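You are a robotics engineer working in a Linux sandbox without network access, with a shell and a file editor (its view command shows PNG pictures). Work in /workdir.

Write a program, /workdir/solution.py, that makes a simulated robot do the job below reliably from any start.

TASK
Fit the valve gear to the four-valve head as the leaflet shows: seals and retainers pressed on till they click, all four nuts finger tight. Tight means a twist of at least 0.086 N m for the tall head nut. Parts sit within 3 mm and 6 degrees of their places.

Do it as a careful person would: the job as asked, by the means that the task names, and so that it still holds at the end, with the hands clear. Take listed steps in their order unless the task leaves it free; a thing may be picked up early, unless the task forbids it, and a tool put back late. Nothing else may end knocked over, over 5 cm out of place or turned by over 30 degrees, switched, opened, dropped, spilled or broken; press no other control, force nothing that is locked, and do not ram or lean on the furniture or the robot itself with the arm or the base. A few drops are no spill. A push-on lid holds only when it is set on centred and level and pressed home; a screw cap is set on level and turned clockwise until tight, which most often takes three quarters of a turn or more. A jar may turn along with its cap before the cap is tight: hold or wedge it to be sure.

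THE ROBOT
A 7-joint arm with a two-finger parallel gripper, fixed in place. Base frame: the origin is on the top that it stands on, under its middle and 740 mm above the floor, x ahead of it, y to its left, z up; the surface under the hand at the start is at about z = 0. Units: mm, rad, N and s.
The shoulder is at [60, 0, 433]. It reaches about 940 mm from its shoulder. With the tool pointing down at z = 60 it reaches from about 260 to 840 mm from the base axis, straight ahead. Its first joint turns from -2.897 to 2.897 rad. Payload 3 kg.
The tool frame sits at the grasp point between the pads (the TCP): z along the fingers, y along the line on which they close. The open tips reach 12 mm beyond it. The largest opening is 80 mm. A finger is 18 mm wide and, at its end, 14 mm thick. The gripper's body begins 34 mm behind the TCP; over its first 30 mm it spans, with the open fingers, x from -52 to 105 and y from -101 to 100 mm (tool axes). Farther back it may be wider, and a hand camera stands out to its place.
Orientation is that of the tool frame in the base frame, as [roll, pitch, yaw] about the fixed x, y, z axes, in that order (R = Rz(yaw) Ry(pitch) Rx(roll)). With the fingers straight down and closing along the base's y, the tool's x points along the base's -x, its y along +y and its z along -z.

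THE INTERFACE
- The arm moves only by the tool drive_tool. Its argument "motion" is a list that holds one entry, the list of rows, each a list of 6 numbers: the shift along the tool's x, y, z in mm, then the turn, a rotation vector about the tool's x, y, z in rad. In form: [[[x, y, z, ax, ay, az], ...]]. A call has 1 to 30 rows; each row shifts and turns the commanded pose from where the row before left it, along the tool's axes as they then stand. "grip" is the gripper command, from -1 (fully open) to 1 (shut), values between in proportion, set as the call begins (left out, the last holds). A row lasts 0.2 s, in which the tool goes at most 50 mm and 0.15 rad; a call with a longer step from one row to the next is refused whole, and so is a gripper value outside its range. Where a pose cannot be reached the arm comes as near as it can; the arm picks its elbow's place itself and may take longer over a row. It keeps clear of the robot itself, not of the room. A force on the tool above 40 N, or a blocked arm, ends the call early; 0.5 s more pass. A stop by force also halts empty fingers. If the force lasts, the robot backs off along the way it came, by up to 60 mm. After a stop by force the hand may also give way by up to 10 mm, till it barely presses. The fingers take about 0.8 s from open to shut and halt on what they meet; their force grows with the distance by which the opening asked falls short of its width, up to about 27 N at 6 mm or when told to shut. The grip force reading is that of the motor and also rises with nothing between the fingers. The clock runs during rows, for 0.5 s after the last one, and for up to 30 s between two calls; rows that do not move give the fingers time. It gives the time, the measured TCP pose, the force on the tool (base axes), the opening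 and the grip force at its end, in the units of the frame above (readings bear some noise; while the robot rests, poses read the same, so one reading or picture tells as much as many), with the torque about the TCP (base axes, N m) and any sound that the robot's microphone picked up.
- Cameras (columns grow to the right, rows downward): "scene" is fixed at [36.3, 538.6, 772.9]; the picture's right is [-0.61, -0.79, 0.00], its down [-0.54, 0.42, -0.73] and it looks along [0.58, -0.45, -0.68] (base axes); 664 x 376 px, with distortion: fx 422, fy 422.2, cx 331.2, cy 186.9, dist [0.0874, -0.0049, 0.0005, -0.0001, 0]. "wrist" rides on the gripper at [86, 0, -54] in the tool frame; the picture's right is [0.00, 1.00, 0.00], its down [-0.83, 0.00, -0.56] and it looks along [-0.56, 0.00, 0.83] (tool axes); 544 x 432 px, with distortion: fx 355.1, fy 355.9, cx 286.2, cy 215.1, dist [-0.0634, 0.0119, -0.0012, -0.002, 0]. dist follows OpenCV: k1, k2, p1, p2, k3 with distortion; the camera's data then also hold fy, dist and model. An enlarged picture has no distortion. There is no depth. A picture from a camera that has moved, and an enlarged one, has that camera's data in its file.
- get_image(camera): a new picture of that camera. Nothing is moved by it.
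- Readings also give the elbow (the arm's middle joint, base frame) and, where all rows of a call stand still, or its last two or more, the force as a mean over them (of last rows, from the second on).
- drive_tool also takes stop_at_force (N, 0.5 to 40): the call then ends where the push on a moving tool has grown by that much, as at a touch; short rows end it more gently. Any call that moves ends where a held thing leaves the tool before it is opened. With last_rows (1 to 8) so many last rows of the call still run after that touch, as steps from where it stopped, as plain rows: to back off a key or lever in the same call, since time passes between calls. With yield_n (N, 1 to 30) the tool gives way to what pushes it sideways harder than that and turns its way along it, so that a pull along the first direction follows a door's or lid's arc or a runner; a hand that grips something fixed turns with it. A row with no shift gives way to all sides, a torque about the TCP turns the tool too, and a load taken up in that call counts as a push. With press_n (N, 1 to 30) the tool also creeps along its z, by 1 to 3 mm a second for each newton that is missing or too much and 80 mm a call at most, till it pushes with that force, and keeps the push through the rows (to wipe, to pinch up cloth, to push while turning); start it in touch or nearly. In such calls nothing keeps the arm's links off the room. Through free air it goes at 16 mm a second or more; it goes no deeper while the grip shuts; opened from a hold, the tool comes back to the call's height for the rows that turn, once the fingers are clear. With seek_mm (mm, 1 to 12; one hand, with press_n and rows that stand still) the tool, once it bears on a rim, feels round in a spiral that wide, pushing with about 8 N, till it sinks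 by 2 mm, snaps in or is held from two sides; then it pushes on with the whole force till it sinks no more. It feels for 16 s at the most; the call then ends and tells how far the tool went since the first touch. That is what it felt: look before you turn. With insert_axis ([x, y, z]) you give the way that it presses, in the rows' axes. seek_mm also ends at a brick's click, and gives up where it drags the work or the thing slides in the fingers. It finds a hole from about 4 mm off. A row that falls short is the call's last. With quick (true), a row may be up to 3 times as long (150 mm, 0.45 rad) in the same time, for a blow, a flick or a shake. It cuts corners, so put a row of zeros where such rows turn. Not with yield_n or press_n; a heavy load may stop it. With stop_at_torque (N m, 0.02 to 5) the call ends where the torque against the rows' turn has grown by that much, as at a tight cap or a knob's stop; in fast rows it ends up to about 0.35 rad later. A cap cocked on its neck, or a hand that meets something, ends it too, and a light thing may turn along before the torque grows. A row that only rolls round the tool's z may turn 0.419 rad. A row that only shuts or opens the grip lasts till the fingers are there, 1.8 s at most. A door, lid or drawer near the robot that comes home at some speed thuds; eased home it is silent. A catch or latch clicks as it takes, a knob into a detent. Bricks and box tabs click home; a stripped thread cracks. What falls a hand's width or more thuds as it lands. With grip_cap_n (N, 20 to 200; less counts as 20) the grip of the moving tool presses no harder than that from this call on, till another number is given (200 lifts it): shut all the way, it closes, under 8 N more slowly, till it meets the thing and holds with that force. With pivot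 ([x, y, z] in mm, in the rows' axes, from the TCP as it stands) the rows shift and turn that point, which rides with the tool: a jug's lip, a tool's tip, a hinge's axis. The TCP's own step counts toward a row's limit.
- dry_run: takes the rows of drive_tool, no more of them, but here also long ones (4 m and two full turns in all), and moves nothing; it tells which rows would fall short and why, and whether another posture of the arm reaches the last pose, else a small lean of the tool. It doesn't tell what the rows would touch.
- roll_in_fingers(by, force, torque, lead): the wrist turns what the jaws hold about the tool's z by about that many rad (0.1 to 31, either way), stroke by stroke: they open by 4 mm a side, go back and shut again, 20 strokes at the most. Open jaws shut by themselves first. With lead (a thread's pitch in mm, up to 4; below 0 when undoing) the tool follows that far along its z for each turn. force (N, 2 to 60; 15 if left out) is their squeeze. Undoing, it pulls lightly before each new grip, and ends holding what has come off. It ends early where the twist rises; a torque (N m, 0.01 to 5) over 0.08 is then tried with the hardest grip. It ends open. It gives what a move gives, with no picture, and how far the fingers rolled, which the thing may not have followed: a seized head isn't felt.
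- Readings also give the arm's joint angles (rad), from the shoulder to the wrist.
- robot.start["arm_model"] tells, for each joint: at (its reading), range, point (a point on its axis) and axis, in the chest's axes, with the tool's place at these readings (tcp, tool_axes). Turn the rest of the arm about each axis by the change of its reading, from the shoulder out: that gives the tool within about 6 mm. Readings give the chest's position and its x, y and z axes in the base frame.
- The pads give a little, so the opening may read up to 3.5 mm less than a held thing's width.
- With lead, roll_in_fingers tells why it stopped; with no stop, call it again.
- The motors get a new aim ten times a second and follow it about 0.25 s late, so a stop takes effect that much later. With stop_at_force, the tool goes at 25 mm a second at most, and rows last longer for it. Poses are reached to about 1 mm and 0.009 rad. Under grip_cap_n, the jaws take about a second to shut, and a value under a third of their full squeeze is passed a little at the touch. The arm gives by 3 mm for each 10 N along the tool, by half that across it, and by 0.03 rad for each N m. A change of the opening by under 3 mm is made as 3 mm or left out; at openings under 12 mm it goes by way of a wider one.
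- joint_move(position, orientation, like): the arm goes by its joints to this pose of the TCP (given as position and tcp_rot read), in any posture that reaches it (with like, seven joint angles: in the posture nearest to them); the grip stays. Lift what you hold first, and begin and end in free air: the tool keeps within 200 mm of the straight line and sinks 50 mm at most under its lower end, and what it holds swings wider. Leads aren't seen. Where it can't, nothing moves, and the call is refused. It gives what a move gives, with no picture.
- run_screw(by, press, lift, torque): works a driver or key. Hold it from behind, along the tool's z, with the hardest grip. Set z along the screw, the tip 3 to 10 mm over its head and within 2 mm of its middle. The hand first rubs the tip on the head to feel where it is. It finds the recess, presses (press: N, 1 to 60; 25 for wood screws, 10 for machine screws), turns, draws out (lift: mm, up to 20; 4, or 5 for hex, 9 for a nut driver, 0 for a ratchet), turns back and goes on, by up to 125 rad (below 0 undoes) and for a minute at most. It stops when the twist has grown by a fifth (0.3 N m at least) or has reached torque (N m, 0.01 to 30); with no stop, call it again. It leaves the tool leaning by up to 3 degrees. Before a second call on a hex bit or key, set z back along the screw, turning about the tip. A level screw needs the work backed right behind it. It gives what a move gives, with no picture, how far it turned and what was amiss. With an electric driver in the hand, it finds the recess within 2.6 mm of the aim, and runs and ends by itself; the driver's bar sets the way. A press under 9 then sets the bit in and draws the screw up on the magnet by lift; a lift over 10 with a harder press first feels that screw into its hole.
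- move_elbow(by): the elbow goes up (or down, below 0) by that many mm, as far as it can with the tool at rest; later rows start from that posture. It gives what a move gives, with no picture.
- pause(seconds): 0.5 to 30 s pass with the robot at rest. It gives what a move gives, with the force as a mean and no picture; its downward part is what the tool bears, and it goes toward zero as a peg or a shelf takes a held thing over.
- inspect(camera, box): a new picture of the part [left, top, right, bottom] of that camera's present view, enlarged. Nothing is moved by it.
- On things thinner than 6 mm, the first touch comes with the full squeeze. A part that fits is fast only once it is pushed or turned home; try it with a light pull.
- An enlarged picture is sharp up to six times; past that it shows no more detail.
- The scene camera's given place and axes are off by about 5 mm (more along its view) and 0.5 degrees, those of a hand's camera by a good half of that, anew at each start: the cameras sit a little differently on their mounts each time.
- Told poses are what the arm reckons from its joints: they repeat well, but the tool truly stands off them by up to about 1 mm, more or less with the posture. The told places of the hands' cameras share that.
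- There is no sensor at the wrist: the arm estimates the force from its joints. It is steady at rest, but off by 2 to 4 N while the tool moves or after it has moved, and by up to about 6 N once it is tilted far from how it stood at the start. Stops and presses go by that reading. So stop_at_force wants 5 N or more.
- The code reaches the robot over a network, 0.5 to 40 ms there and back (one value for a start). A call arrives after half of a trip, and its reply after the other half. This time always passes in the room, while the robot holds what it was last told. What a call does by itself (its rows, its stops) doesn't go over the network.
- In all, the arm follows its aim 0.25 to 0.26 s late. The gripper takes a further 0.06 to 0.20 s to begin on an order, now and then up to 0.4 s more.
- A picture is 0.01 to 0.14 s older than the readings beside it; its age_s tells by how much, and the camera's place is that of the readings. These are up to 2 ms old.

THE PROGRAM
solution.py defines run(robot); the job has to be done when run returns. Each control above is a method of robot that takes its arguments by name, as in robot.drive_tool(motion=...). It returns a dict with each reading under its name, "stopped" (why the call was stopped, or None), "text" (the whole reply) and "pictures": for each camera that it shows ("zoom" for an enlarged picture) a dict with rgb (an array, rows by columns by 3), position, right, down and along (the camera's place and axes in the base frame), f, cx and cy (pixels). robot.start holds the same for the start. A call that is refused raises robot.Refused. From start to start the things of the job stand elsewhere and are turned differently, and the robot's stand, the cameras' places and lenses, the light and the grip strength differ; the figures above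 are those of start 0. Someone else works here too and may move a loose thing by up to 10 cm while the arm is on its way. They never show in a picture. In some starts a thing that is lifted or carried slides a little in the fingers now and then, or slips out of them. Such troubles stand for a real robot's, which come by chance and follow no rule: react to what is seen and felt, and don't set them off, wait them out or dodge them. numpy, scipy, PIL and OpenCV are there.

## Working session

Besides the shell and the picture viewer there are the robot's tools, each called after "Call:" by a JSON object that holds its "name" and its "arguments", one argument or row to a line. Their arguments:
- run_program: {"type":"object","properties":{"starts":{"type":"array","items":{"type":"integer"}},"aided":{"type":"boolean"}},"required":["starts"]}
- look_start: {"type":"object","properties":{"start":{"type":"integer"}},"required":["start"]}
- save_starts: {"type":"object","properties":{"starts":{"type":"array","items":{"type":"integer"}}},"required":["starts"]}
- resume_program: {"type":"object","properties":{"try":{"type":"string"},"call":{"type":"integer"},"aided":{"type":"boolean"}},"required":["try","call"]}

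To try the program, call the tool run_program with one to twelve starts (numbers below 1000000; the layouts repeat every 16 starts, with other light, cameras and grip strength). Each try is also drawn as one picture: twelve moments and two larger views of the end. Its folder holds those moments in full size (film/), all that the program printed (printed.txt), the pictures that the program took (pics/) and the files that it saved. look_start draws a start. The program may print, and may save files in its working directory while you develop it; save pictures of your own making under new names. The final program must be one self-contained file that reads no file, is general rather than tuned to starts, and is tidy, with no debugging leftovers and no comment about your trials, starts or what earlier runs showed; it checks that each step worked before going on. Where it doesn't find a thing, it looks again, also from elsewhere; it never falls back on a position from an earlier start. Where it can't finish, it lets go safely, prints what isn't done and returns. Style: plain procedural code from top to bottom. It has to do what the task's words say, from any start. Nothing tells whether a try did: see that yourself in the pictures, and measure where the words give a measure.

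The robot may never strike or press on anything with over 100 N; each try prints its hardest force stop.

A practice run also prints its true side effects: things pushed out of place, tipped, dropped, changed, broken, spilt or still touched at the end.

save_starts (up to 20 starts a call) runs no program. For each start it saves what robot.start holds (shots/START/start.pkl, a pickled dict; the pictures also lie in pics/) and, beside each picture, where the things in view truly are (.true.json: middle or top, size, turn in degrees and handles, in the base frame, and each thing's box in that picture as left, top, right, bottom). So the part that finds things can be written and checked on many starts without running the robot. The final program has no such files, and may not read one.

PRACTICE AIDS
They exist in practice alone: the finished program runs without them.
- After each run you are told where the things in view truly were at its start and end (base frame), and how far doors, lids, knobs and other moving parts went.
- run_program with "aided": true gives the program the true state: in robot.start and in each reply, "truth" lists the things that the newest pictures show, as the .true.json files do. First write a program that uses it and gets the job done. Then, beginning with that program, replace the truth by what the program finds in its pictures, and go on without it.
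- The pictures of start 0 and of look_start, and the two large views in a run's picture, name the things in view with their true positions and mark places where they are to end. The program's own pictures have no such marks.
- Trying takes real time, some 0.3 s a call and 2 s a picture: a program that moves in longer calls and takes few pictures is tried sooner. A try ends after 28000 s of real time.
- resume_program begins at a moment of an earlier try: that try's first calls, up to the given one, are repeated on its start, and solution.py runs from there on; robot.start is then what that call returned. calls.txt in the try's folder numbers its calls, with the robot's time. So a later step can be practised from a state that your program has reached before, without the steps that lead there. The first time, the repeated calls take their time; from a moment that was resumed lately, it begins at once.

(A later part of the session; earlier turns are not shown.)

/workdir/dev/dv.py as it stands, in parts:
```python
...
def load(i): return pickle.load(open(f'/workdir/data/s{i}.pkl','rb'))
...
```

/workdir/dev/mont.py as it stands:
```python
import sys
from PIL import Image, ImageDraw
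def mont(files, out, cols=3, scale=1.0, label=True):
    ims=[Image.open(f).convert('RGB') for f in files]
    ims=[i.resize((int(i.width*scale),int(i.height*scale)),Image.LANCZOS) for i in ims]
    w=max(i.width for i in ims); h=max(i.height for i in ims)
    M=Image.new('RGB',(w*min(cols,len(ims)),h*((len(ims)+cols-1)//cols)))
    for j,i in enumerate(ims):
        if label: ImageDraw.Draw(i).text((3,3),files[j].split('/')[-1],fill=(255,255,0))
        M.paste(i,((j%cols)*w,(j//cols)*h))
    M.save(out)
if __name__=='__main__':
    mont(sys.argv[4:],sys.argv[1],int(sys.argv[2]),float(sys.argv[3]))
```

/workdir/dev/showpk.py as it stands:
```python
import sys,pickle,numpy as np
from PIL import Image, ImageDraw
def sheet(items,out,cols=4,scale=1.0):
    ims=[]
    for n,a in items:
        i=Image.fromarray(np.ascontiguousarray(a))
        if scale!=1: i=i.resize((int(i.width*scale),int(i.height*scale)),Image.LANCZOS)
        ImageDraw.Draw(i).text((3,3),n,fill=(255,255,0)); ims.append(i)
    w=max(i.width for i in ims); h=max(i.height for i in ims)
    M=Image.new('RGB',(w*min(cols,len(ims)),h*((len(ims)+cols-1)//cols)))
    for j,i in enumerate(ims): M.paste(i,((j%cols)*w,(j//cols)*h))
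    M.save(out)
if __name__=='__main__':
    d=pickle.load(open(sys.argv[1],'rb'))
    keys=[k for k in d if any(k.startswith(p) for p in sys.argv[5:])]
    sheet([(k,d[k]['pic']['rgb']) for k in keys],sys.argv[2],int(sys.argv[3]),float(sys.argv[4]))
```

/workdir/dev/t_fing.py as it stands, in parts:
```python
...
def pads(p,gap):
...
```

```bash
mkdir -p /workdir/src && cd /workdir/src
cat > 10_shapes.py <<'E'
"""Fit the valve gear to the four-valve head: seals, springs, retainers, camshaft, dowels, carrier, nuts.

Everything is located by matching edge models to the hand camera's pictures. Lengths are in mm, angles in rad,
poses are 4 x 4 matrices in the base frame unless said otherwise.
"""
import cv2
import numpy as np
from scipy.spatial.transform import Rotation

S = {}


# ---------------------------------------------------------------- poses

def pose(p=(0, 0, 0), R=np.eye(3)):
    T = np.eye(4)
    T[:3, :3], T[:3, 3] = R, p
    return T


def shift(x=0.0, y=0.0, z=0.0):
    return pose((x, y, z))


def spin(axis, angle):
    return pose(R=Rotation.from_euler(axis, angle).as_matrix())


def twist(vector):
    return Rotation.from_rotvec(vector).as_matrix()


def rotvec(R):
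    return Rotation.from_matrix(R).as_rotvec()


def inverse(T):
    return np.linalg.inv(T)


def apply(T, P):
    return np.asarray(P, float) @ T[:3, :3].T + T[:3, 3]


def unit(v):
    return v / (np.linalg.norm(v, axis=-1, keepdims=True) + 1e-12)


def angle(a, b):
    return float(np.arccos(np.clip(unit(np.asarray(a, float)) @ unit(np.asarray(b, float)), -1, 1)))


def apart(A, B):
    return float(np.linalg.norm(A[:3, 3] - B[:3, 3]))


def facing(p, heading, tilt=0.0):
    """Tool pose with the fingers down and the camera looking along the heading; a positive tilt raises the camera."""
    return pose(p) @ spin('z', heading) @ spin('y', np.pi + tilt)


# ---------------------------------------------------------------- edge models

def loft(lo, hi, rims=(1, 1), sides=True, T=np.eye(4)):
    """A convex solid between two like polygons: its edges (ends, face normals, sharpness), face planes and corners."""
    lo, hi = apply(T, lo), apply(T, hi)
    mid = (lo.mean(0) + hi.mean(0)) / 2
    lo2, hi2 = np.roll(lo, -1, 0), np.roll(hi, -1, 0)
    side = unit(np.cross(hi2 - lo, hi - lo2))
    side *= np.sign(np.sum(side * (lo + hi2 - 2 * mid), 1))[:, None]
    up = unit(np.cross(lo - lo.mean(0), lo2 - lo.mean(0)).sum(0))
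    up = np.tile(up * np.sign(up @ (hi.mean(0) - mid)), (len(lo), 1))
    before = np.roll(side, 1, 0)
    sharp = np.sum(side * before, 1) < 0.7
    groups = [(lo, lo2, side, -up, sharp | True), (hi, hi2, side, up, sharp | True), (lo, hi, side, before, sharp)]
    edges = [np.c_[g] for g, wanted in zip(groups, (*rims, sides)) if wanted]
    normals = np.r_[side, -up[:1], up[:1]]
    planes = np.c_[normals, np.sum(normals * np.r_[lo, lo[:1], hi[:1]], 1)]
    return np.concatenate(edges + [np.zeros((0, 13))]), planes, np.r_[lo, hi]


def level(outline, z):
    return np.c_[outline, np.full(len(outline), float(z))]


def circle(r, at=(0, 0), n=32):
    a = np.arange(n) * 2 * np.pi / n
    return np.c_[at[0] + r * np.cos(a), at[1] + r * np.sin(a)]


def rounded(a, b, r):
    t = np.linspace(0, np.pi / 2, 7)
    return np.concatenate([np.c_[sx * (a - r) + r * np.cos(t + k * np.pi / 2), sy * (b - r) + r * np.sin(t + k * np.pi / 2)]
                           for k, (sx, sy) in enumerate([(1, 1), (-1, 1), (-1, -1), (1, -1)])])


def prism(outline, z0, z1, **kw):
    return loft(level(outline, z0), level(outline, z1), **kw)


def cone(r0, z0, r1, z1, at=(0, 0), n=32, **kw):
    return loft(level(circle(r0, at, n), z0), level(circle(r1, at, n), z1), **kw)


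def rod(r, z0, z1, at=(0, 0), n=32, **kw):
    return cone(r, z0, r, z1, at, n, **kw)


def block(x0, x1, y0, y1, z0, z1, **kw):
    return prism([(x0, y0), (x1, y0), (x1, y1), (x0, y1)], z0, z1, **kw)


def lathe(*profile):
    return [cone(r0, z0, r1, z1, rims=(k == 0 or profile[k - 1][1] == z0, 1))
            for k, ((r0, z0), (r1, z1)) in enumerate(zip(profile, profile[1:])) if z1 > z0]


def line(points, normal, closed=False, T=np.eye(4)):
    """An edge on a face, such as the rim of a hole."""
    P = apply(T, points)
    a, b = (P, np.roll(P, -1, 0)) if closed else (P[:-1], P[1:])
    n = np.tile(T[:3, :3] @ normal, (len(a), 1))
    return np.c_[a, b, n, n, np.ones(len(a))], None, None


def ring(r, z, side=1, at=(0, 0)):
    return line(level(circle(r, at), z), (0, 0, side), True)


def model(pieces, step=1.0):
    E = np.concatenate([p[0] for p in pieces])
    count = np.maximum(1, np.round(np.linalg.norm(E[:, 3:6] - E[:, :3], axis=1) / step)).astype(int)
    i = np.repeat(np.arange(len(E)), count)
    t = (np.concatenate([np.arange(c) for c in count]) + 0.5) / count[i]
    E, span = E[i], (E[:, 3:6] - E[:, :3])[i]
    return dict(P=E[:, :3] + span * t[:, None], D=span / count[i, None], N1=E[:, 6:9], N2=E[:, 9:12], sharp=E[:, 12] > 0,
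                solids=[p[1:] for p in pieces if p[1] is not None])


def placed(solids, T):
    """The solids (planes, corners) of a model at a pose."""
    out = []
    for planes, corners in solids:
        n = planes[:, :3] @ T[:3, :3].T
        out.append((np.c_[n, planes[:, 3] + n @ T[:3, 3]], apply(T, corners)))
    return out


STEMS = [(33, 15), (33, -15), (-33, 15), (-33, -15)]
STUDS = [(23, 44), (-23, -44), (23, -44), (-23, 44)]
BOARD_TOP, BEARING_TOP, STEM_TOP, STUD_TOP = 12.0, 89.0, 110.0, 121.0


def head_model():
    """The head on its plate: x points to the dark port, the camshaft's gear belongs at -y."""
    out = [block(-87, 87, -79, 79, 12, 21.5, rims=(0, 1), sides=False),
           prism(rounded(56, 68, 16), 21.5, 66, rims=(0, 0), sides=False),
           line(level(rounded(56, 68, 16), 70.65), (0, 0, 1), True),
           line(level(rounded(52.2, 64.2, 12.5), 70.65), (0, 0, 1), True)]
    for s in (-1, 1):
        out += [rod(15, 50, 70, rims=(0, 0), sides=False, T=shift(z=44) @ spin('y', s * np.pi / 2)),
                block(-13, 13, s * 36, s * 52, 66, 77, rims=(0, 0), sides=False)]
    for at in STEMS:
        out += [ring(12.5, 66, at=at), rod(8, 66, 69, at, rims=(0, 1)), rod(5, 69, 76, at, rims=(0, 1)),
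                rod(2.45, 76, 109, at, rims=(0, 0)), cone(2.45, 109, 1.65, STEM_TOP, at, rims=(0, 1))]
    for at in STUDS:
        sx, sy = np.sign(at)
        out += [rod(3.75, BEARING_TOP, 119.55, at, rims=(sx != sy, 0)), cone(3.75, 119.55, 2.77, STUD_TOP, at, rims=(0, 1)),
                block(sx * 13.1, sx * 32, sy * 36, sy * 52, 66, BEARING_TOP, rims=(0, 1), sides=False),
                ring(4.2, 21.5, at=(sx * 78, sy * 70))]
    return model(out + [ring(6.1, BEARING_TOP, at=at) for at in STUDS[:2]])


def camshaft_model(lobed=True):
    """The shaft lies along y with the gear at -y; the lobes' noses point up and outwards."""
    along = spin('x', -np.pi / 2)
    back, nose = np.linspace(0.88, 2 * np.pi - 0.88, 17), np.linspace(-0.88, 0.88, 6)
    lobe = np.r_[np.c_[11 * np.cos(back), 11 * np.sin(back)], np.c_[9.6 + 4.9 * np.cos(nose), 4.9 * np.sin(nose)]]
    out = [rod(7.95, -54, 38.3, rims=(0, 0), T=along), rod(17, -59, -53.9, T=along)]
    for s in (-1, 1):
        out += [rod(12.85, s * 38.3, s * 49.7, T=along), rod(15.1, s * 32.25, s * 35.3, T=along),
                prism(lobe if lobed else circle(11), s * 4.9, s * 17.1, T=along @ spin('z', s * 0.9 - np.pi / 2))]
    return model(out)


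def carrier_model():
    """The origin is in the middle of the face that sits on the bearings."""
    out = [block(-8.55, 8.55, -27.7, 27.7, 23.8, 39, rims=(0, 1)), block(-8.5, 8.5, -37.3, 37.3, 18, 23.8, rims=(0, 1))]
    for s in (-1, 1):
        fork = [(s * 9, -8.7), (s * 30, -19.15), (s * 30, 19.15), (s * 9, 8.7)]
        out += [block(-32, 32, s * 35.9, s * 52, 0, 22.9), prism(fork, 23, 28.7, rims=(0, 0), sides=False),
                line(level(fork[:2], 28.7), (0, 0, 1)), line(level(fork[2:], 28.7), (0, 0, 1))]
    for at in STEMS:
        out += [rod(4.55, 28.7, 31.8, at, n=6, rims=(0, 1)), rod(2.2, 31.8, 34.2, at, n=16, rims=(0, 1))]
    return model(out + [ring(4.5, 22.9, at=at) for at in STUDS])


def pads_model(gap):
    """The edges of the finger pads that the hand camera sees, in the tool frame."""
    out = []
    for s in (-1, 1):
        T = shift(y=s * gap / 2) @ np.diag([1.0, s, 1, 1])
        out += [line([(8.77, 0.5, -5.4), (8.77, 8.9, -5.4)], (1, 0, -1), T=T),
                line([(8.77, 9.42, -4.7), (8.77, 9.47, 8)], (1, 0, 0), T=T),
                line(level([(8.77, 0), (2.22, 0), (0, 1.55), (-2.22, 0), (-8.77, 0), (-8.77, 7.9)], -5.4), (0, 0, -1), T=T),
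                line([(8.77, 0, -5.4), (8.77, 0, 1.15), (8.77, 1.55, 3.37), (8.77, 0, 5.6), (8.77, 0, 8)], (1, 0, 0), T=T),
                line([(7.3, 1, 10.96), (7.3, 8.4, 10.96)], (1, 0, 1), T=T),
                line([(8.77, 14.34, -3.9), (8.77, 14.18, 8)], (1, 0, 0), T=T)]
    return model(out, 0.5)


MODELS = dict(
    head=head_model(), camshaft=camshaft_model(), shaft=camshaft_model(False), carrier=carrier_model(),
    seal=model(lathe((6.5, -6), (6.5, 1), (5.2, 2.8), (5.2, 3.45), (5.6, 3.45), (5.6, 4.2), (5, 4.2), (5, 5.35), (4.4, 6))
               + [ring(2.72, 6), ring(5.2, -6, -1)], 0.6),
    spring=model([rod(11.2, -15.6, 15.6), ring(8.2, 15.6), ring(8.2, -15.6, -1)], 0.8),
    retainer=model(lathe((7, -6), (7.8, -5.2), (7.8, -3), (11, -3), (11, 0.5), (6.5, 1.25), (6.5, 6))
                   + [ring(2.72, 6), ring(3.57, -6, -1)], 0.6),
    dowel=model(lathe((5.5, -8), (6, -7.45), (6, 7.45), (5.5, 8)) + [ring(4.7, 8), ring(4.7, -8, -1)], 0.6),
    nut=model([rod(8.15, -8, -6.45), rod(7.5, -6.45, 8, n=6, rims=(0, 1)), ring(4.3, 8), ring(4.3, -8, -1)], 0.6))


E
cat > 20_vision.py <<'E'
# ---------------------------------------------------------------- matching models to pictures

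def project(pic, P):
    c = (np.atleast_2d(P) - pic['T'][:3, 3]) @ pic['T'][:3, :3]
    return c[:, :2] / np.maximum(c[:, 2:], 1) * pic['f'] + pic['c'], c[:, 2]


def sight(pic, uv):
    uv = np.atleast_2d(uv)
    return unit(np.c_[(uv - pic['c']) / pic['f'], np.ones(len(uv))] @ pic['T'][:3, :3].T)


def at_height(pic, uv, z):
    d, eye = sight(pic, uv), pic['T'][:3, 3]
    return eye + d * ((z - eye[2]) / d[:, 2])[:, None]


def hidden(P, eye, solids, slack=0.12):
    out = np.zeros(len(P), bool)
    rays = unit(P - eye)
    for planes, corners in solids:
        corners = unit(corners - eye)
        middle = unit(corners.mean(0))
        spread = (corners @ middle).min()
        i = np.flatnonzero(~out & ((rays @ middle >= spread) | (spread < 0.1)))
        if len(i):
            a, b = P[i] @ planes[:, :3].T - planes[:, 3] + slack, planes[:, :3] @ eye - planes[:, 3] + slack
            t = a / (a - b + 1e-12)
            out[i] = np.maximum(np.where(a > b, t, 0).max(1), 0) < np.minimum(np.where(a < b, t, 1).min(1), 1)
    return out


def showing(M, T, pic):
    """Indices of the model's edge points that this picture should show."""
    eye = apply(inverse(T), pic['T'][:3, 3])
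    d = eye - M['P']
    f1, f2 = np.sum(M['N1'] * d, 1) > 0, np.sum(M['N2'] * d, 1) > 0
    i = np.flatnonzero(np.where(M['sharp'], f1 | f2, f1 != f2))
    uv, z = project(pic, apply(T, M['P'][i]))
    i = i[np.all((uv > 3) & (uv < np.array(pic['rgb'].shape[1::-1]) - 4), 1) & (z > 20)]
    i = i[~hidden(M['P'][i], eye, M['solids'])]
    return i[~hidden(apply(T, M['P'][i]), pic['T'][:3, 3], pic['screens'])]


def outline(M, T, pic):
    """The edge points that show: place, pixel, normal in the picture, length in mm and pixels per mm."""
    i = showing(M, T, pic)
    X = apply(T, M['P'][i])
    uv, z = project(pic, X)
    t = project(pic, X + M['D'][i] @ T[:3, :3].T * 0.01)[0] - uv
    scale = pic['f'] / np.maximum(z, 1)
    return X, uv, unit(t[:, ::-1] * (1, -1)), np.linalg.norm(t, axis=1) * 100 / scale, scale


def sample(image, uv):
    uv = uv.astype(np.float32)
    return cv2.remap(image, uv[..., 0], uv[..., 1], cv2.INTER_LINEAR, borderMode=cv2.BORDER_REPLICATE)


def snap(pic, uv, n, reach):
    """Offset along each normal to the likeliest edge within reach (pixels), and how clear that edge is."""
    step = max(reach / 7, 0.5)
    k = np.arange(-12, 13) * step
    side = n[:, None, ::-1] * (1, -1) * max(step, 1.0)
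    grid = uv[:, None] + n[:, None] * k[:, None]
    key = ('blurred', round(step * 0.8))
    if key not in pic:
        pic[key] = cv2.GaussianBlur(pic['rgb'].astype(np.float32), (0, 0), max(key[1], 0.7))
    a, b, c = (sample(pic[key], grid + side * s) for s in (-1, 0, 1))
    m = (a + b + c) / 3
    across = np.linalg.norm(m[:, 2:] - m[:, :-2], axis=2)
    along = np.linalg.norm(a - c, axis=2)[:, 1:-1] * min(step, 1.0)
    g = (np.maximum(across - along, 0) / (m[:, 1:-1].mean(2) + 25) / min(step, 1.0))[:, 1:-1]
    peak = (across[:, 1:-1] >= across[:, 2:]) & (across[:, 1:-1] >= across[:, :-2])
    clear = peak * g ** 2 / (g ** 2 + 0.07 ** 2)
    j = (clear * (g + 1e-6) ** 0.25 * np.exp(-(k[2:-2] / reach) ** 2)).argmax(1)
    r = np.arange(len(j))
    left, top, right = across[r, j], across[r, j + 1], across[r, j + 2]
    return k[j + 2] + step * np.clip(0.5 * (left - right) / (left - 2 * top + right - 1e-9), -0.5, 0.5), clear[r, j]


def fit(M, T, pics, reaches, loose=(20, 20, 20, 1, 1, 1), axes=np.eye(3)):
    """Pull the pose onto the pictures' edges. loose: how freely it may shift and turn along the given axes."""
    total, prior = np.zeros(6), 1 / np.array(loose, float) ** 2
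    for reach in reaches:
        terms = []
        for pic in pics:
            X, uv, n, length, scale = outline(M, T, pic)
            if len(X) >= 5:
                span = max(reach * np.median(scale), 1.5)
                off, clear = snap(pic, uv, n, span)
                g = np.c_[n, -np.sum(n * (uv - pic['c']), 1) / pic['f']] @ pic['T'][:3, :3].T
                terms.append((np.c_[g @ axes, np.cross(X - T[:3, 3], g) @ axes], off / scale, 0.45 * span / scale,
                              clear * length / (0.2 ** 2 + (1.5 / scale) ** 2 + (0.5 * reach) ** 2)))
        if not terms:
            break
        J, e, tolerance, weight = map(np.concatenate, zip(*terms))
        d = np.zeros(6)
        for soft in (2, 1.4, 1, 1):
            w = weight / (1 + ((e - J @ d) / tolerance / soft) ** 2) ** 2
            d = np.linalg.solve(J.T * w @ J + np.diag(prior), J.T * w @ e - prior * total)
        total += d
        T = pose(T[:3, 3] + axes @ d[:3], twist(axes @ d[3:]) @ T[:3, :3])
    return T


def agreement(M, T, pics, tolerance=0.25):
    """Length of model edge that the pictures confirm, and the length that they should show."""
    found = total = 0.0
    for pic in pics:
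        X, uv, n, length, scale = outline(M, T, pic)
        if len(X) >= 5:
            span = max(tolerance * np.median(scale), 1.0)
            off, clear = snap(pic, uv, n, span * 1.5)
            found += np.sum(length * clear * np.exp(-0.5 * (off / span) ** 2))
            total += length.sum()
    return found, total + 1e-6


def grain(pic, shrink):
    """Edge directions (as doubled angles) of the picture, shrunk by that factor."""
    key = ('grain', shrink)
    if key not in pic:
        image = cv2.resize(pic['rgb'].astype(np.float32), None, fx=1 / shrink, fy=1 / shrink, interpolation=cv2.INTER_AREA)
        image = cv2.GaussianBlur(np.log(image + 25), (0, 0), 0.7)
        gx, gy = cv2.Sobel(image, -1, 1, 0, scale=0.25), cv2.Sobel(image, -1, 0, 1, scale=0.25)
        xx, yy, xy = (gx * gx).sum(2), (gy * gy).sum(2), (gx * gy).sum(2)
        pic[key] = np.dstack([xx - yy, 2 * xy]) / (xx + yy + 0.12 ** 2)[..., None]
    return pic[key]


def slide(M, T, pic, radius, density=2.0):
    """The best level shift of this pose within the radius, by matching edge directions, with its worth."""
    X, uv, n, length, scale = outline(M, T, pic)
    if len(X) < 10:
        return -1e9, T
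    k = max(1.0, round(np.median(scale) / density * 2) / 2)
    q = (uv + 0.5) / k - 0.5
    r = int(radius * np.median(scale) / k) + 1
    lo = np.floor(q.min(0)).astype(int)
    size = np.ceil(q.max(0)).astype(int) - lo + 2
    stamp = np.zeros((size[1], size[0], 2), np.float32)
    i = np.round(q - lo).astype(int)
    np.add.at(stamp, (i[:, 1], i[:, 0]), np.c_[n[:, 0] ** 2 - n[:, 1] ** 2, 2 * n[:, 0] * n[:, 1]] * length[:, None])
    area = cv2.warpAffine(grain(pic, k), np.float32([[1, 0, r - lo[0]], [0, 1, r - lo[1]]]), tuple(map(int, size + 2 * r)),
                          flags=cv2.INTER_NEAREST)
    _, best, _, at = cv2.minMaxLoc(cv2.matchTemplate(area, stamp, cv2.TM_CCORR))
    moved = project(pic, T[:3, 3])[0] + (np.array(at) - r) * k
    return best - 0.25 * length.sum(), pose(at_height(pic, moved, T[2, 3])[0], T[:3, :3])


def search(M, guesses, pics, radius, reaches, keep=4, density=2.0, **kw):
    """The pose that the pictures bear out best: its worth, the confirmed share of its edges and the pose."""
    ranked = sorted((slide(M, T, pics[0], radius, density) for T in guesses), key=lambda c: -c[0])
    out = []
    for _, T in ranked[:keep]:
        T = fit(M, slide(M, T, pics[0], radius / 2, density)[1], pics, reaches, **kw)
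        found, total = agreement(M, T, pics, reaches[-1])
        out.append((found - 0.4 * total, found / total, T))
    return max(out, key=lambda c: c[0])


E
cat > 30_robot.py <<'E'
# ---------------------------------------------------------------- the robot

def note(reply):
    if 'position' in reply and 'tcp_rot' in reply:
        S['tool'] = pose(reply['position'], Rotation.from_euler('xyz', reply['tcp_rot']).as_matrix())
        S['joints'], S['gap'] = np.array(reply['joint angles'], float), reply['finger_gap']
        S['force'] = np.array(reply['force'], float)
    return reply


def told_camera(picture):
    axes = np.c_[picture['right'], picture['down'], picture['along']]
    return pose(picture['position'], Rotation.from_matrix(axes).as_matrix())


def begin(robot):
    start = note(robot.start)
    arm, chest = start['arm_model'], np.array(start['chest position'], float)
    S.update(robot=robot, aim=S['tool'], lens=start['pictures']['wrist'], held=None)
    S['mount'] = S['camera'] = inverse(S['tool']) @ told_camera(S['lens'])
    S['arm'] = dict(at=np.array(arm['at']), range=np.array(arm['range']), point=np.array(arm['point']) + chest,
                    axis=unit(np.array(arm['axis'], float)), tcp=np.array(arm['tcp']) + chest,
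                    R=Rotation.from_matrix(np.array(arm['tool_axes']).T).as_matrix())


def forward(Q):
    """For each set of joint angles: the tool's place and axes, and each joint's place and axis."""
    arm, Q = S['arm'], np.atleast_2d(Q)
    R, t, points, axes = np.tile(np.eye(3), (len(Q), 1, 1)), np.zeros((len(Q), 3)), [], []
    for j in range(7):
        points.append(R @ arm['point'][j] + t)
        axes.append(R @ arm['axis'][j])
        R = R @ twist(np.outer(Q[:, j] - arm['at'][j], arm['axis'][j]))
        t = points[-1] - R @ arm['point'][j]
    return R @ arm['tcp'] + t, R @ arm['R'], np.stack(points, 1), np.stack(axes, 1)


def postures(tools, Q=None, rounds=40):
    """Joint angles for each tool pose, and whether they reach it."""
    tools = np.reshape(tools, (-1, 4, 4))
    p, R = tools[:, :3, 3], tools[:, :3, :3]
    lo, hi = S['arm']['range'].T + [[0.08], [-0.08]]
    if Q is None:
        Q = np.tile([0, 0.5, 0, 2.1, 0, 0.7, 0], (len(p), 1))
        Q[:, 0] = np.arctan2(p[:, 1], p[:, 0] - 60)
        Q[:, 6] = (Q[:, 0] - np.arctan2(-R[:, 0, 1], R[:, 1, 1]) + 1.25 * np.pi) % (2 * np.pi) - 1.25 * np.pi
    Q = np.clip(np.broadcast_to(Q, (len(p), 7)), lo, hi)
    for _ in range(rounds):
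        t, T, points, axes = forward(Q)
        e = np.c_[(p - t) / 300, rotvec(R @ T.transpose(0, 2, 1))]
        J = np.concatenate([np.cross(axes, t[:, None] - points) / 300, axes], 2).transpose(0, 2, 1)
        J2 = J * (np.where((Q <= lo) | (Q >= hi), 0.05, 1) * [1, 1, 0.15, 1, 1, 1, 1])[:, None]
        J2 = J2.transpose(0, 2, 1)
        d = (J2 @ np.linalg.solve(J @ J2 + 3e-4 * np.eye(6), e[..., None]))[..., 0]
        Q = np.clip(Q + d / np.maximum(1, np.abs(d).max(1) / 0.35)[:, None], lo, hi)
    return Q, np.linalg.norm(e, axis=1) < 3e-3


def between(A, B, step, turn):
    """Poses on the straight way from A to B, with B as the last."""
    w = rotvec(A[:3, :3].T @ B[:3, :3])
    n = int(max(1, np.ceil(apart(A, B) / step), np.ceil(np.linalg.norm(w) / turn)))
    return [pose(A[:3, 3] + (B[:3, 3] - A[:3, 3]) * k / n, A[:3, :3] @ twist(w * k / n)) for k in range(1, n + 1)]


def drive(*goals, step=40.0, turn=0.14, gap=None, **options):
    """Move the tool through the goals; the reply of the last call comes back."""
    way = [S['aim']]
    for goal in goals:
        way += between(way[-1], goal, step, turn)
    moves = [inverse(A) @ B for A, B in zip(way, way[1:])]
    rows = [[float(v) for v in (*D[:3, 3], *rotvec(D[:3, :3]))] for D in moves]
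    if gap is not None:
        options['grip'] = float(1 - np.clip(gap, 0, 80) / 40)
    for i in range(0, len(rows), 30):
        reply = note(S['robot'].drive_tool(motion=[rows[i:i + 30]], **options))
        if reply['stopped']:
            break
    S['aim'] = S['tool'] if reply['stopped'] or 'press_n' in options or 'yield_n' in options else way[-1]
    return reply


def settle(goal, within=0.25, tries=4):
    """Go to a pose and take out what the arm falls short by."""
    drive(goal)
    for _ in range(tries):
        miss, lean = goal[:3, 3] - S['tool'][:3, 3], rotvec(goal[:3, :3] @ S['tool'][:3, :3].T)
        if np.linalg.norm(miss[:2]) < within and abs(miss[2]) < 3 * within or np.linalg.norm(miss) > 5:
            break
        drive(pose(S['aim'][:3, 3] + miss, twist(lean) @ S['aim'][:3, :3]))


def jaws(gap):
    return drive(S['aim'], gap=gap)


def swing(goal, joints):
    orientation = Rotation.from_matrix(goal[:3, :3]).as_euler('xyz')
    reply = note(S['robot'].joint_move(position=goal[:3, 3].tolist(), orientation=orientation.tolist(), like=joints.tolist()))
    S['aim'] = S['tool'] if reply['stopped'] else goal
    return reply


def hand_solids(gap):
    """The fingers and the hand's body, in the tool frame."""
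    pad = [(-8.77, -5.4), (8.77, -5.4), (8.77, 9), (5.8, 12), (-5.8, 12), (-8.77, 9)]
    out = [block(-25, 25, -101, 101, -104, -34)]
    for s in (-1, 1):
        y = s * gap / 2
        out += [loft(*([(x, y + s * d, z) for x, z in pad] for d in (0, 14.3))),
                loft(*([(-10.5, y + s * a, z), (10.5, y + s * a, z), (10.5, y + s * b, z), (-10.5, y + s * b, z)]
                       for a, b, z in ((8, 15, -5.4), (11.6, 26.3, -23)))),
                block(-10.5, 10.5, y + s * 11.6, y + s * 26.3, -34, -23)]
    return [piece[1:] for piece in out]


def pixel(point):
    """Where the hand camera's present view has this point, and its pixels per mm there."""
    lens, c = S['lens'], apply(inverse(S['tool'] @ S['camera']), point)
    xy = c[:2] / max(c[2], 1)
    r2 = min(xy @ xy, 1.5)
    xy = xy * (1 + lens['dist'][0] * r2 + lens['dist'][1] * r2 ** 2)
    return xy * (lens['f'], lens['fy']) + (lens['cx'], lens['cy']), lens['f'] / max(c[2], 1)


def enlarge(uv, zoom):
    """A picture of a part of the hand camera's view."""
    whole = np.array(S['lens']['rgb'].shape[1::-1], float)
    corner = np.clip(np.asarray(uv) - whole / zoom / 2, 0, whole - whole / zoom)
    reply = S['robot'].inspect(camera='wrist', box=[int(v) for v in (*corner, *(corner + whole / zoom))])
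    picture = reply['pictures']['zoom']
    tool = told_camera(picture) @ inverse(S['mount'])
    return dict(rgb=picture['rgb'], f=picture['f'], c=np.array([picture['cx'], picture['cy']]), T=tool @ S['camera'],
                tool=tool, screens=placed(hand_solids(S['gap']), tool))


def photo(point, span):
    """A picture that covers about this many mm around the point."""
    uv, scale = pixel(point)
    return enlarge(uv, np.clip(S['lens']['rgb'].shape[0] / (span * scale), 1.02, 6))


def calibrate():
    """Find where the hand camera truly sits, from its view of the open finger pads."""
    pics = [enlarge(pixel(apply(S['tool'], (0, s * 44, 0)))[0], 3.6) for s in (-1, 1)]
    pics = [{**pic, 'T': S['camera'], 'screens': []} for pic in pics]
    _, share, T = search(pads_model(80), [shift(z=z) for z in np.arange(-9, 10, 1.5)], pics, 12,
                         [1.5, 1, 0.7, 0.4, 0.25, 0.15, 0.15], keep=13, density=4, loose=(5, 5, 5, 0.02, 0.02, 0.02))
    if share > 0.6:
        S['camera'] = pose((-0.2, 0.15, 0.25), twist((-0.0011, -0.0012, -0.0025))) @ inverse(T) @ S['camera']
    return share > 0.6


def viewpoint(target, heading, tilt, distance):
    """The tool pose from which the camera looks at the target from that far."""
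    T = facing(target, heading, tilt)
    return T @ pose(-S['camera'][:3, 3] - S['camera'][:3, 2] * distance)


E
mkdir -p ../exp && cat > ../exp/dbg.py <<'E'
import pickle, time
np.set_printoptions(precision=2, suppress=True, linewidth=170)
def vec(T): return np.r_[T[:3,3], np.degrees(rotvec(T[:3,:3]))]
def brief(r, tag=''):
    print(tag, 't%.1f' % r['t'], 'p', np.array(r['position']), 'F', np.array(r['force']), 'M', r['wrist_torque'], 'gap', r['finger_gap'], 'gf', r['gripper_force'], 'STOP %s' % r['stopped'] if r['stopped'] else '',
          {k: v for k, v in r.items() if k not in ('t','position','force','wrist_torque','finger_gap','gripper_force','stopped','pictures','text','truth','arm_model','tcp_rot','joint angles','elbow','chest position','chest axes')} or '')
    return r
def drawn(pic, items=()):
    im = pic['rgb'].copy()
    for M, T in items:
        for u, v in outline(M, T, pic)[1][::2]:
            cv2.circle(im, (int(u*16), int(v*16)), 12, (255,0,255), -1, cv2.LINE_AA, 4)
    return im
def save(name, pic, items=()):
    S['n'] = S.get('n', 0) + 1
    cv2.imwrite('d%02d_%s.jpg' % (S['n'], name), drawn(pic, items)[..., ::-1])
    pickle.dump(({k: v for k, v in pic.items() if isinstance(k, str)}, [T for M, T in items]), open('d%02d_%s.pkl' % (S['n'], name), 'wb'))
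def dump(name='state'):
    pickle.dump({k: v for k, v in S.items() if k not in ('robot', 'maps')}, open(name + '.pkl', 'wb'))
def restore(robot, path):
    S.update(pickle.load(open(path, 'rb'))); S['robot'] = robot; note(robot.start); S['n'] = 0
def jgo(T):
    Q, ok = postures(T); r = swing(T, Q[0]); return r
def headfit(tag='head'):
    pic = photo(apply(S['head'], (0, 0, 85)), 190)
    pic['screens'] += S.get('extra', [])
    s, f, T = search(MODELS['head'], [S['head']], [pic], 4, [1, .6, .4, .3, .3], keep=1, loose=(3, 3, 1, .005, .005, .01))
    print(tag, vec(T), round(f, 2)); S['head'] = T; save(tag, pic, [(MODELS['head'], T)]); return T
def setup(robot, x, y, a):
    begin(robot); S['head'] = pose((x, y, .7)) @ spin('z', a)
    rad = np.arctan2(y, x - 60)
    jgo(viewpoint((x, y, 75), rad, 0.3, 260))
    print('cal', calibrate(), vec(inverse(S['mount']) @ S['camera']))
    headfit()
def look(kind, T, heading, dist=150, tilt=0.0, flat=True):
    jgo(viewpoint(T[:3, 3], heading, tilt, dist))
    pic = photo(T[:3, 3], 50 if kind not in ('camshaft', 'carrier') else 150)
    s, f, T = search(MODELS[kind], [T], [pic], 5, [1, .7, .5, .3, .2, .2], keep=1, density=4, loose=(3, 3, .5, .003, .003, .003) if flat else (3, 3, .5, .1, .1, .1))
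    print('look', kind, vec(T), round(f, 2)); save(kind, pic, [(MODELS[kind], T)]); return T
def inhand(kind, G, span=45):
    pic = photo((S['tool'] @ G)[:3, 3], span); tool = pic['tool']
    T = fit(MODELS[kind], tool @ G, [pic], [1.5, 1, .7, .5, .3, .2, .2], (.7, .5, 2, .02, .1, .02), tool[:3, :3])
    G2 = inverse(tool) @ T
    print('inhand', kind, G[:3, 3], '->', G2[:3, 3], np.degrees(rotvec(G2[:3, :3] @ G[:3, :3].T)), round(np.divide(*agreement(MODELS[kind], T, [pic], .2)), 2)); save('in_' + kind, pic, [(MODELS[kind], T)])
    return G2
E
cat > ../mk.sh <<'E'
#!/bin/bash
cd /workdir
if [ "$1" = final ]; then cat src/*.py > solution.py; else cat src/*.py exp/dbg.py exp/$1.py > solution.py; fi
python3 -c "import solution" && wc -l solution.py
E
chmod +x ../mk.sh
cat > ../exp/e1.py <<'E'
def run(robot):
    setup(robot, 540, 10, np.pi)
    T = look('seal', pose((436, 132, 18.7)), 0.0)
    H = S['head']
    grasp = facing(T[:3, 3] + (0, 0, -6 + 2.5 + 12), 0.0)
    brief(drive(shift(z=15) @ grasp, gap=24), 'pre')
    print('miss', vec(inverse(S['aim']) @ S['tool']))
    brief(drive(grasp, step=10), 'down'); print('miss', vec(inverse(grasp) @ S['tool']))
    settle(grasp); print('miss', vec(inverse(grasp) @ S['tool']))
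    G = inverse(S['tool']) @ T; G[1, 3] = 0
    brief(jaws(0), 'shut')
    brief(drive(shift(z=30) @ grasp), 'lift')
    G = inhand('seal', G)
    above = facing(apply(H, (33, 15, 150)), np.pi / 2)
    drive(shift(z=125) @ grasp, above)
    headfit(); G = inhand('seal', G); H = S['head']
    def at(z):
        p = apply(H, (33, 15, z)); R = above[:3, :3]
        return pose(p - R @ G[:3, 3], R)
    drive(at(121)); print('miss', vec(inverse(at(121)) @ S['tool']))
    for k in range(4):
        settle(at(119), tries=1) if k == 0 else drive(pose(S['aim'][:3, 3] + at(119)[:3, 3] - S['tool'][:3, 3], S['aim'][:3, :3]))
        print('miss', vec(inverse(at(119)) @ S['tool']))
    dump('above')
    for z in (113, 108, 104, 100, 92, 85, 81, 79, 77, 76, 75, 74, 73):
        dz = at(z)[2, 3] - S['aim'][2, 3]
        r = brief(drive(shift(z=dz) @ S['aim'], step=3, stop_at_force=25), 'z%d' % z); print('   seal at', apply(inverse(H), (S['tool'] @ G)[:3, 3]))
        if r['stopped']: break
    print(r['text'])
    G = inhand('seal', G)
    brief(jaws(18), 'open'); brief(drive(shift(z=50) @ S['aim']), 'up')
    save('after', photo(apply(H, (33, 15, 80)), 50), [(MODELS['seal'], H @ shift(33, 15, 75))])
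    dump()
E
cd .. && ./mk.sh e1
```

```text
621 solution.py
```

Call:
{"name": "run_program", "arguments": {
  "starts": [0],
  "aided": true
}}

```text
start 0: the program ran to its end; ended at 35 s after 42 calls; force stops 0; side effects: none; picture: runs/009_start0/film.png
truly, at the start (base frame, mm): valve spring middle [702.0, 180.0, 17.0], turned -33.0 degrees; valve spring middle [625.0, -116.0, 29.0], turned -119.0 degrees; valve spring middle [875.0, -5.0, 29.0], turned 36.0 degrees; valve spring middle [555.0, 153.0, 29.0], turned -93.0 degrees; camshaft middle [404.0, 48.0, 32.0], turned 172.0 degrees; hollow dowel middle [240.0, 52.0, 20.0], turned -64.0 degrees; hollow dowel middle [471.0, 123.0, 20.0], turned 87.0 degrees; rocker carrier middle [275.0, -40.0, 32.0], turned 180.0 degrees; stem seal middle [436.0, 132.0, 18.0], turned -91.0 degrees; spring retainer middle [783.0, -74.0, 18.0], turned 55.0 degrees; stem seal middle [567.0, -108.0, 18.0], turned 160.0 degrees; spring retainer middle [737.0, -110.0, 18.0], turned 154.0 degrees; stem seal middle [877.0, -96.0, 18.0], turned -39.0 degrees; spring retainer middle [507.0, -115.0, 18.0], turned 158.0 degrees; stem seal middle [832.0, -115.0, 18.0], turned -5.0 degrees; spring retainer middle [796.0, 48.0, 18.0], turned -61.0 degrees
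truly, at the end (base frame, mm): valve spring middle [702.0, 180.0, 17.0], turned -33.0 degrees; valve spring middle [875.0, -5.0, 29.0], turned 36.0 degrees; valve spring middle [555.0, 153.0, 29.0], turned -93.0 degrees; camshaft middle [404.0, 48.0, 32.0], turned 172.0 degrees; hollow dowel middle [240.0, 52.0, 20.0], turned -64.0 degrees; hollow dowel middle [471.0, 123.0, 20.0], turned 87.0 degrees; rocker carrier middle [275.0, -40.0, 32.0], turned 180.0 degrees; stem seal middle [507.0, -5.0, 83.0], turned -4.0 degrees; spring retainer middle [783.0, -74.0, 18.0], turned 55.0 degrees; spring retainer middle [737.0, -110.0, 18.0], turned 154.0 degrees; stem seal middle [877.0, -96.0, 18.0], turned -39.0 degrees; spring retainer middle [507.0, -115.0, 18.0], turned 158.0 degrees; stem seal middle [832.0, -115.0, 18.0], turned -5.0 degrees; spring retainer middle [796.0, 48.0, 18.0], turned -61.0 degrees; tall head nut middle [516.0, 149.0, 19.0], turned -157.0 degrees; tall head nut middle [337.0, 154.0, 19.0], turned -137.0 degrees
2.9] F [-0.7 -3.   2. ] M [-0.02, -0.06, 0.01] gap 11.8 gf 27.0  {"joints allow a turn about the tool's z of": [4.538, -2.967]}
   seal at [32.75 15.41 93.31]
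z85 t27.6 p [506.8  -4.9  95.7] F [ 2.7 -2.3  2.4] M [0.09, 0.23, 0.03] gap 11.8 gf 26.6  {"joints allow a turn about the tool's z of": [4.538, -2.967]}
   seal at [32.75 15.2  86.11]
z81 t28.5 p [506.8  -5.1  92.9] F [ 0.7 -2.5  3.1] M [-0.03, 0.14, 0.01] gap 11.8 gf 27.3  {"joints allow a turn about the tool's z of": [4.538, -2.967]}
   seal at [32.75 15.4  83.31]
z79 t29.2 p [507.   -5.   92.7] F [-0.9 -2.3 10.2] M [-0.02, 0.14, 0.01] gap 11.8 gf 26.9  {"joints allow a turn about the tool's z of": [4.538, -2.967]}
   seal at [32.53 15.3  83.11]
z77 t29.9 p [506.8  -5.3  91.9] F [-1.9 -3.1 12.8] M [-0.14, 0.22, 0.11] gap 11.8 gf 26.7  {"joints allow a turn about the tool's z of": [4.538, -2.967], 'heard': 'snap'}
   seal at [32.75 15.61 82.31]
z76 t30.7 p [506.8  -5.3  91.8] F [-4.2 -3.1 17.2] M [-0.08, 0.24, 0.05] gap 11.8 gf 27.2  {"joints allow a turn about the tool's z of": [4.538, -2.967]}
   seal at [32.73 15.62 82.21]
z75 t31.4 p [506.8  -5.2  91.8] F [-3.1 -2.6 16.9] M [-0.06, 0.21, 0.06] gap 11.8 gf 27.1  {"joints allow a turn about the tool's z of": [4.538, -2.967]}
   seal at [32.73 15.51 82.21]
z74 t32.1 p [506.8  -5.2  91.7] F [-4.6 -2.5 20.2] M [-0.1, 0.23, 0.08] gap 11.8 gf 27.1  {"joints allow a turn about the tool's z of": [4.538, -2.967]}
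   seal at [32.73 15.52 82.11]
z73 t32.8 p [506.8  -5.2  91.6] F [-4.7 -2.4 22.1] M [-0.11, 0.25, 0.06] gap 11.8 gf 26.8  {"joints allow a turn about the tool's z of": [4.538, -2.967]}
   seal at [32.74 15.52 82.01]
t: 32.8
position: [506.8, -5.2, 91.6]
tcp_rot: [-3.137, 0.002, -1.569]
force: [-4.7, -2.4, 22.1]
wrist_torque: [-0.11, 0.25, 0.06]
finger_gap: 11.8
gripper_force: 26.8
joint angles: [-0.211, 0.522, 0.119, 2.484, -0.408, 0.145, -1.276]
elbow: [285.0, -38.0, 666.0]
joints allow a turn about the tool's z of: [4.538, -2.967]
chest position: [-0.2, 0.0, 433.1]
chest axes: [[1.0, 0.0, 0.0004], [0.0, 1.0, 0.0], [-0.0004, 0.0, 1.0]]
inhand seal [-0.3  -0.33  8.95] -> [-0.32  0.21  8.63] [-0.1  -0.28  0.  ] 0.65
open t34.2 p [506.8  -5.1  91.5] F [-0.2  0.9  0.4] M [-0.06, 0.12, 0.07] gap 17.8 gf 0.0  {'mean force': [0.23, 0.26, 0.68], "joints allow a turn about the tool's z of": [4.538, -2.967]}
up t35.1 p [506.3  -4.6 133.3] F [0.8 0.9 0.4] M [-0.1, 0.19, -0.09] gap 17.8 gf 0.2  {"joints allow a turn about the tool's z of": [4.538, -2.793]}
```

```bash
cd /workdir && cat > mont.sh <<'E'
#!/bin/bash
# mont.sh RUNDIR cols scale [glob]
cd /workdir; python3 dev/mont.py /tmp/m.png $2 $3 runs/$1/${4:-d*.jpg}
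E
chmod +x mont.sh; sed -i "s/'chest position','chest axes')/'chest position','chest axes',\"joints allow a turn about the tool's z of\")/" exp/dbg.py; head -32 runs/009_start0/printed.txt | cut -c1-150; ./mont.sh 009_start0 4 0.7
```

```text
cal True [ 5.48 -2.68 -3.86  0.27 -0.05 -0.  ]
head [540.44   9.85   0.61   0.01   0.14 179.91] 0.82
look seal [435.82 132.    18.55  -0.    -0.01  -0.  ] 0.87
pre t7.0 p [436.1 131.3  42.3] F [0.8 0.9 0.8] M [0.01, 0.3, -0.16] gap 24.6 gf 0.1  {"joints allow a turn about the tool's z of": [2.793, -5.061]}
miss [-0.28 -0.7  -0.25 -0.09  0.11  0.02]
down t7.9 p [435.7 132.4  27.2] F [0.6 0.5 1.3] M [-0.08, 0.1, -0.1] gap 24.6 gf 0.1  {"joints allow a turn about the tool's z of": [2.793, -5.061]}
miss [ 0.12  0.4  -0.15 -0.09  0.11  0.02]
miss [ 0.22  0.5  -0.05 -0.09  0.11 -0.02]
shut t12.7 p [435.6 132.5  27. ] F [-1.3 -0.9  1. ] M [0.12, -0.13, 0.06] gap 7.8 gf 26.8  {'mean force': [-1.24, -0.81, 1.01], "joints allow a turn a
lift t13.4 p [435.3 131.3  57.5] F [ 0.6  0.9 -0.7] M [0.03, 0.2, 0.03] gap 7.8 gf 26.7  {"joints allow a turn about the tool's z of": [2.618, -5.061]
inhand seal [-0.24  0.    8.55] -> [-0.28 -0.13  8.96] [-0.1   0.69  0.  ] 0.43
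head [ 539.9    10.57    0.62    0.01   -0.13 -179.94] 0.71
inhand seal [-0.28 -0.13  8.96] -> [-0.3  -0.33  8.95] [-0.04 -0.33 -0.  ] 0.43
miss [-0.21  0.37 -0.81 -0.09  0.11  0.01]
miss [ 0.39  0.17 -0.41  0.09 -0.29  0.01]
miss [-0.61 -0.43 -0.31  0.09 -0.29  0.01]
miss [ 0.09 -0.03  0.49  0.09 -0.29  0.01]
miss [-0.11 -0.13  0.69  0.09 -0.29  0.01]
z113 t22.6 p [506.9  -4.8 125. ] F [-1.1 -0.7  4.4] M [0.03, 0.03, 0.13] gap 10.2 gf 27.3  {"joints allow a turn about the tool's z of": [4.538, -2.96
   seal at [ 32.64  15.14 115.41]
z108 t23.5 p [507.2  -5.  124.1] F [-3.7 -1.5 14.5] M [-0.01, 0.08, 0.12] gap 11.8 gf 26.7  {"joints allow a turn about the tool's z of": [4.538, -2.9
   seal at [ 32.32  15.36 114.51]
z104 t24.4 p [507.1  -5.5 115.7] F [-0.3 -3.7  2.9] M [-0.04, 0.13, 0.12] gap 11.8 gf 27.0  {"joints allow a turn about the tool's z of": [4.538, -2.9
   seal at [ 32.44  15.85 106.11]
z100 t25.3 p [507.   -5.5 113.1] F [-0.6 -5.3  8.4] M [0.18, 0.36, 0.13] gap 11.8 gf 26.1  {"joints allow a turn about the tool's z of": [4.538, -2.96
   seal at [ 32.54  15.83 103.51]
z92 t26.4 p [506.8  -5.1 102.9] F [-0.7 -3.   2. ] M [-0.02, -0.06, 0.01] gap 11.8 gf 27.0  {"joints allow a turn about the tool's z of": [4.538, -2.9
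   seal at [32.75 15.41 93.31]
z85 t27.6 p [506.8  -4.9  95.7] F [ 2.7 -2.3  2.4] M [0.09, 0.23, 0.03] gap 11.8 gf 26.6  {"joints allow a turn about the tool's z of": [4.538, -2.967
   seal at [32.75 15.2  86.11]
z81 t28.5 p [506.8  -5.1  92.9] F [ 0.7 -2.5  3.1] M [-0.03, 0.14, 0.01] gap 11.8 gf 27.3  {"joints allow a turn about the tool's z of": [4.538, -2.96
   seal at [32.75 15.4  83.31]
```

View /tmp/m.png

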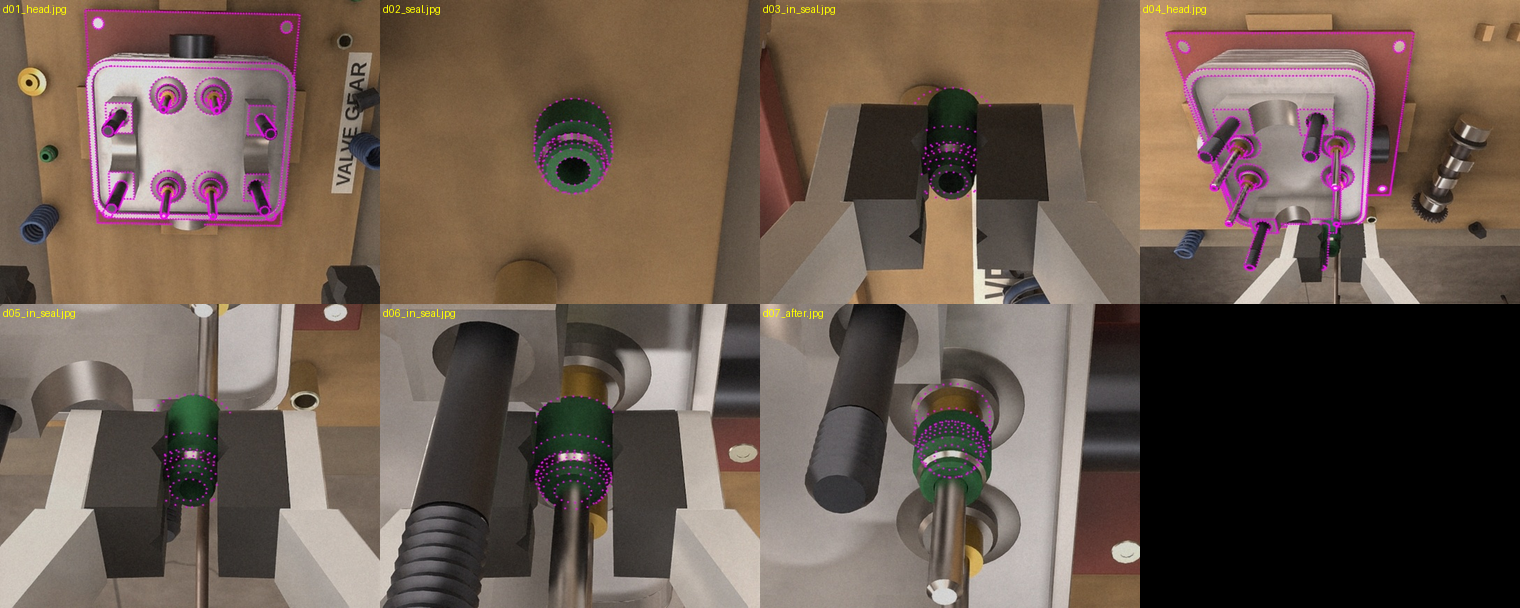

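```bash
cd /workdir && python3 - <<'E'
import sys; sys.path.insert(0,'dev')
from showpk import sheet
import numpy as np, cv2
from PIL import Image
it=[]
for n in ('012','011'):
    a=np.array(Image.open(f'runs/004_start0/pics/{n}_zoom.png').convert('RGB'))[::-1,::-1]
    a=a[30:290,170:440]; a=np.clip((a.astype(float)/a.max())**0.8*255,0,255).astype(np.uint8)
    it.append((n,cv2.resize(a,None,fx=3,fy=3,interpolation=cv2.INTER_CUBIC)))
sheet(it,'/tmp/m.png',3)
E
```

```text
(no output)
```

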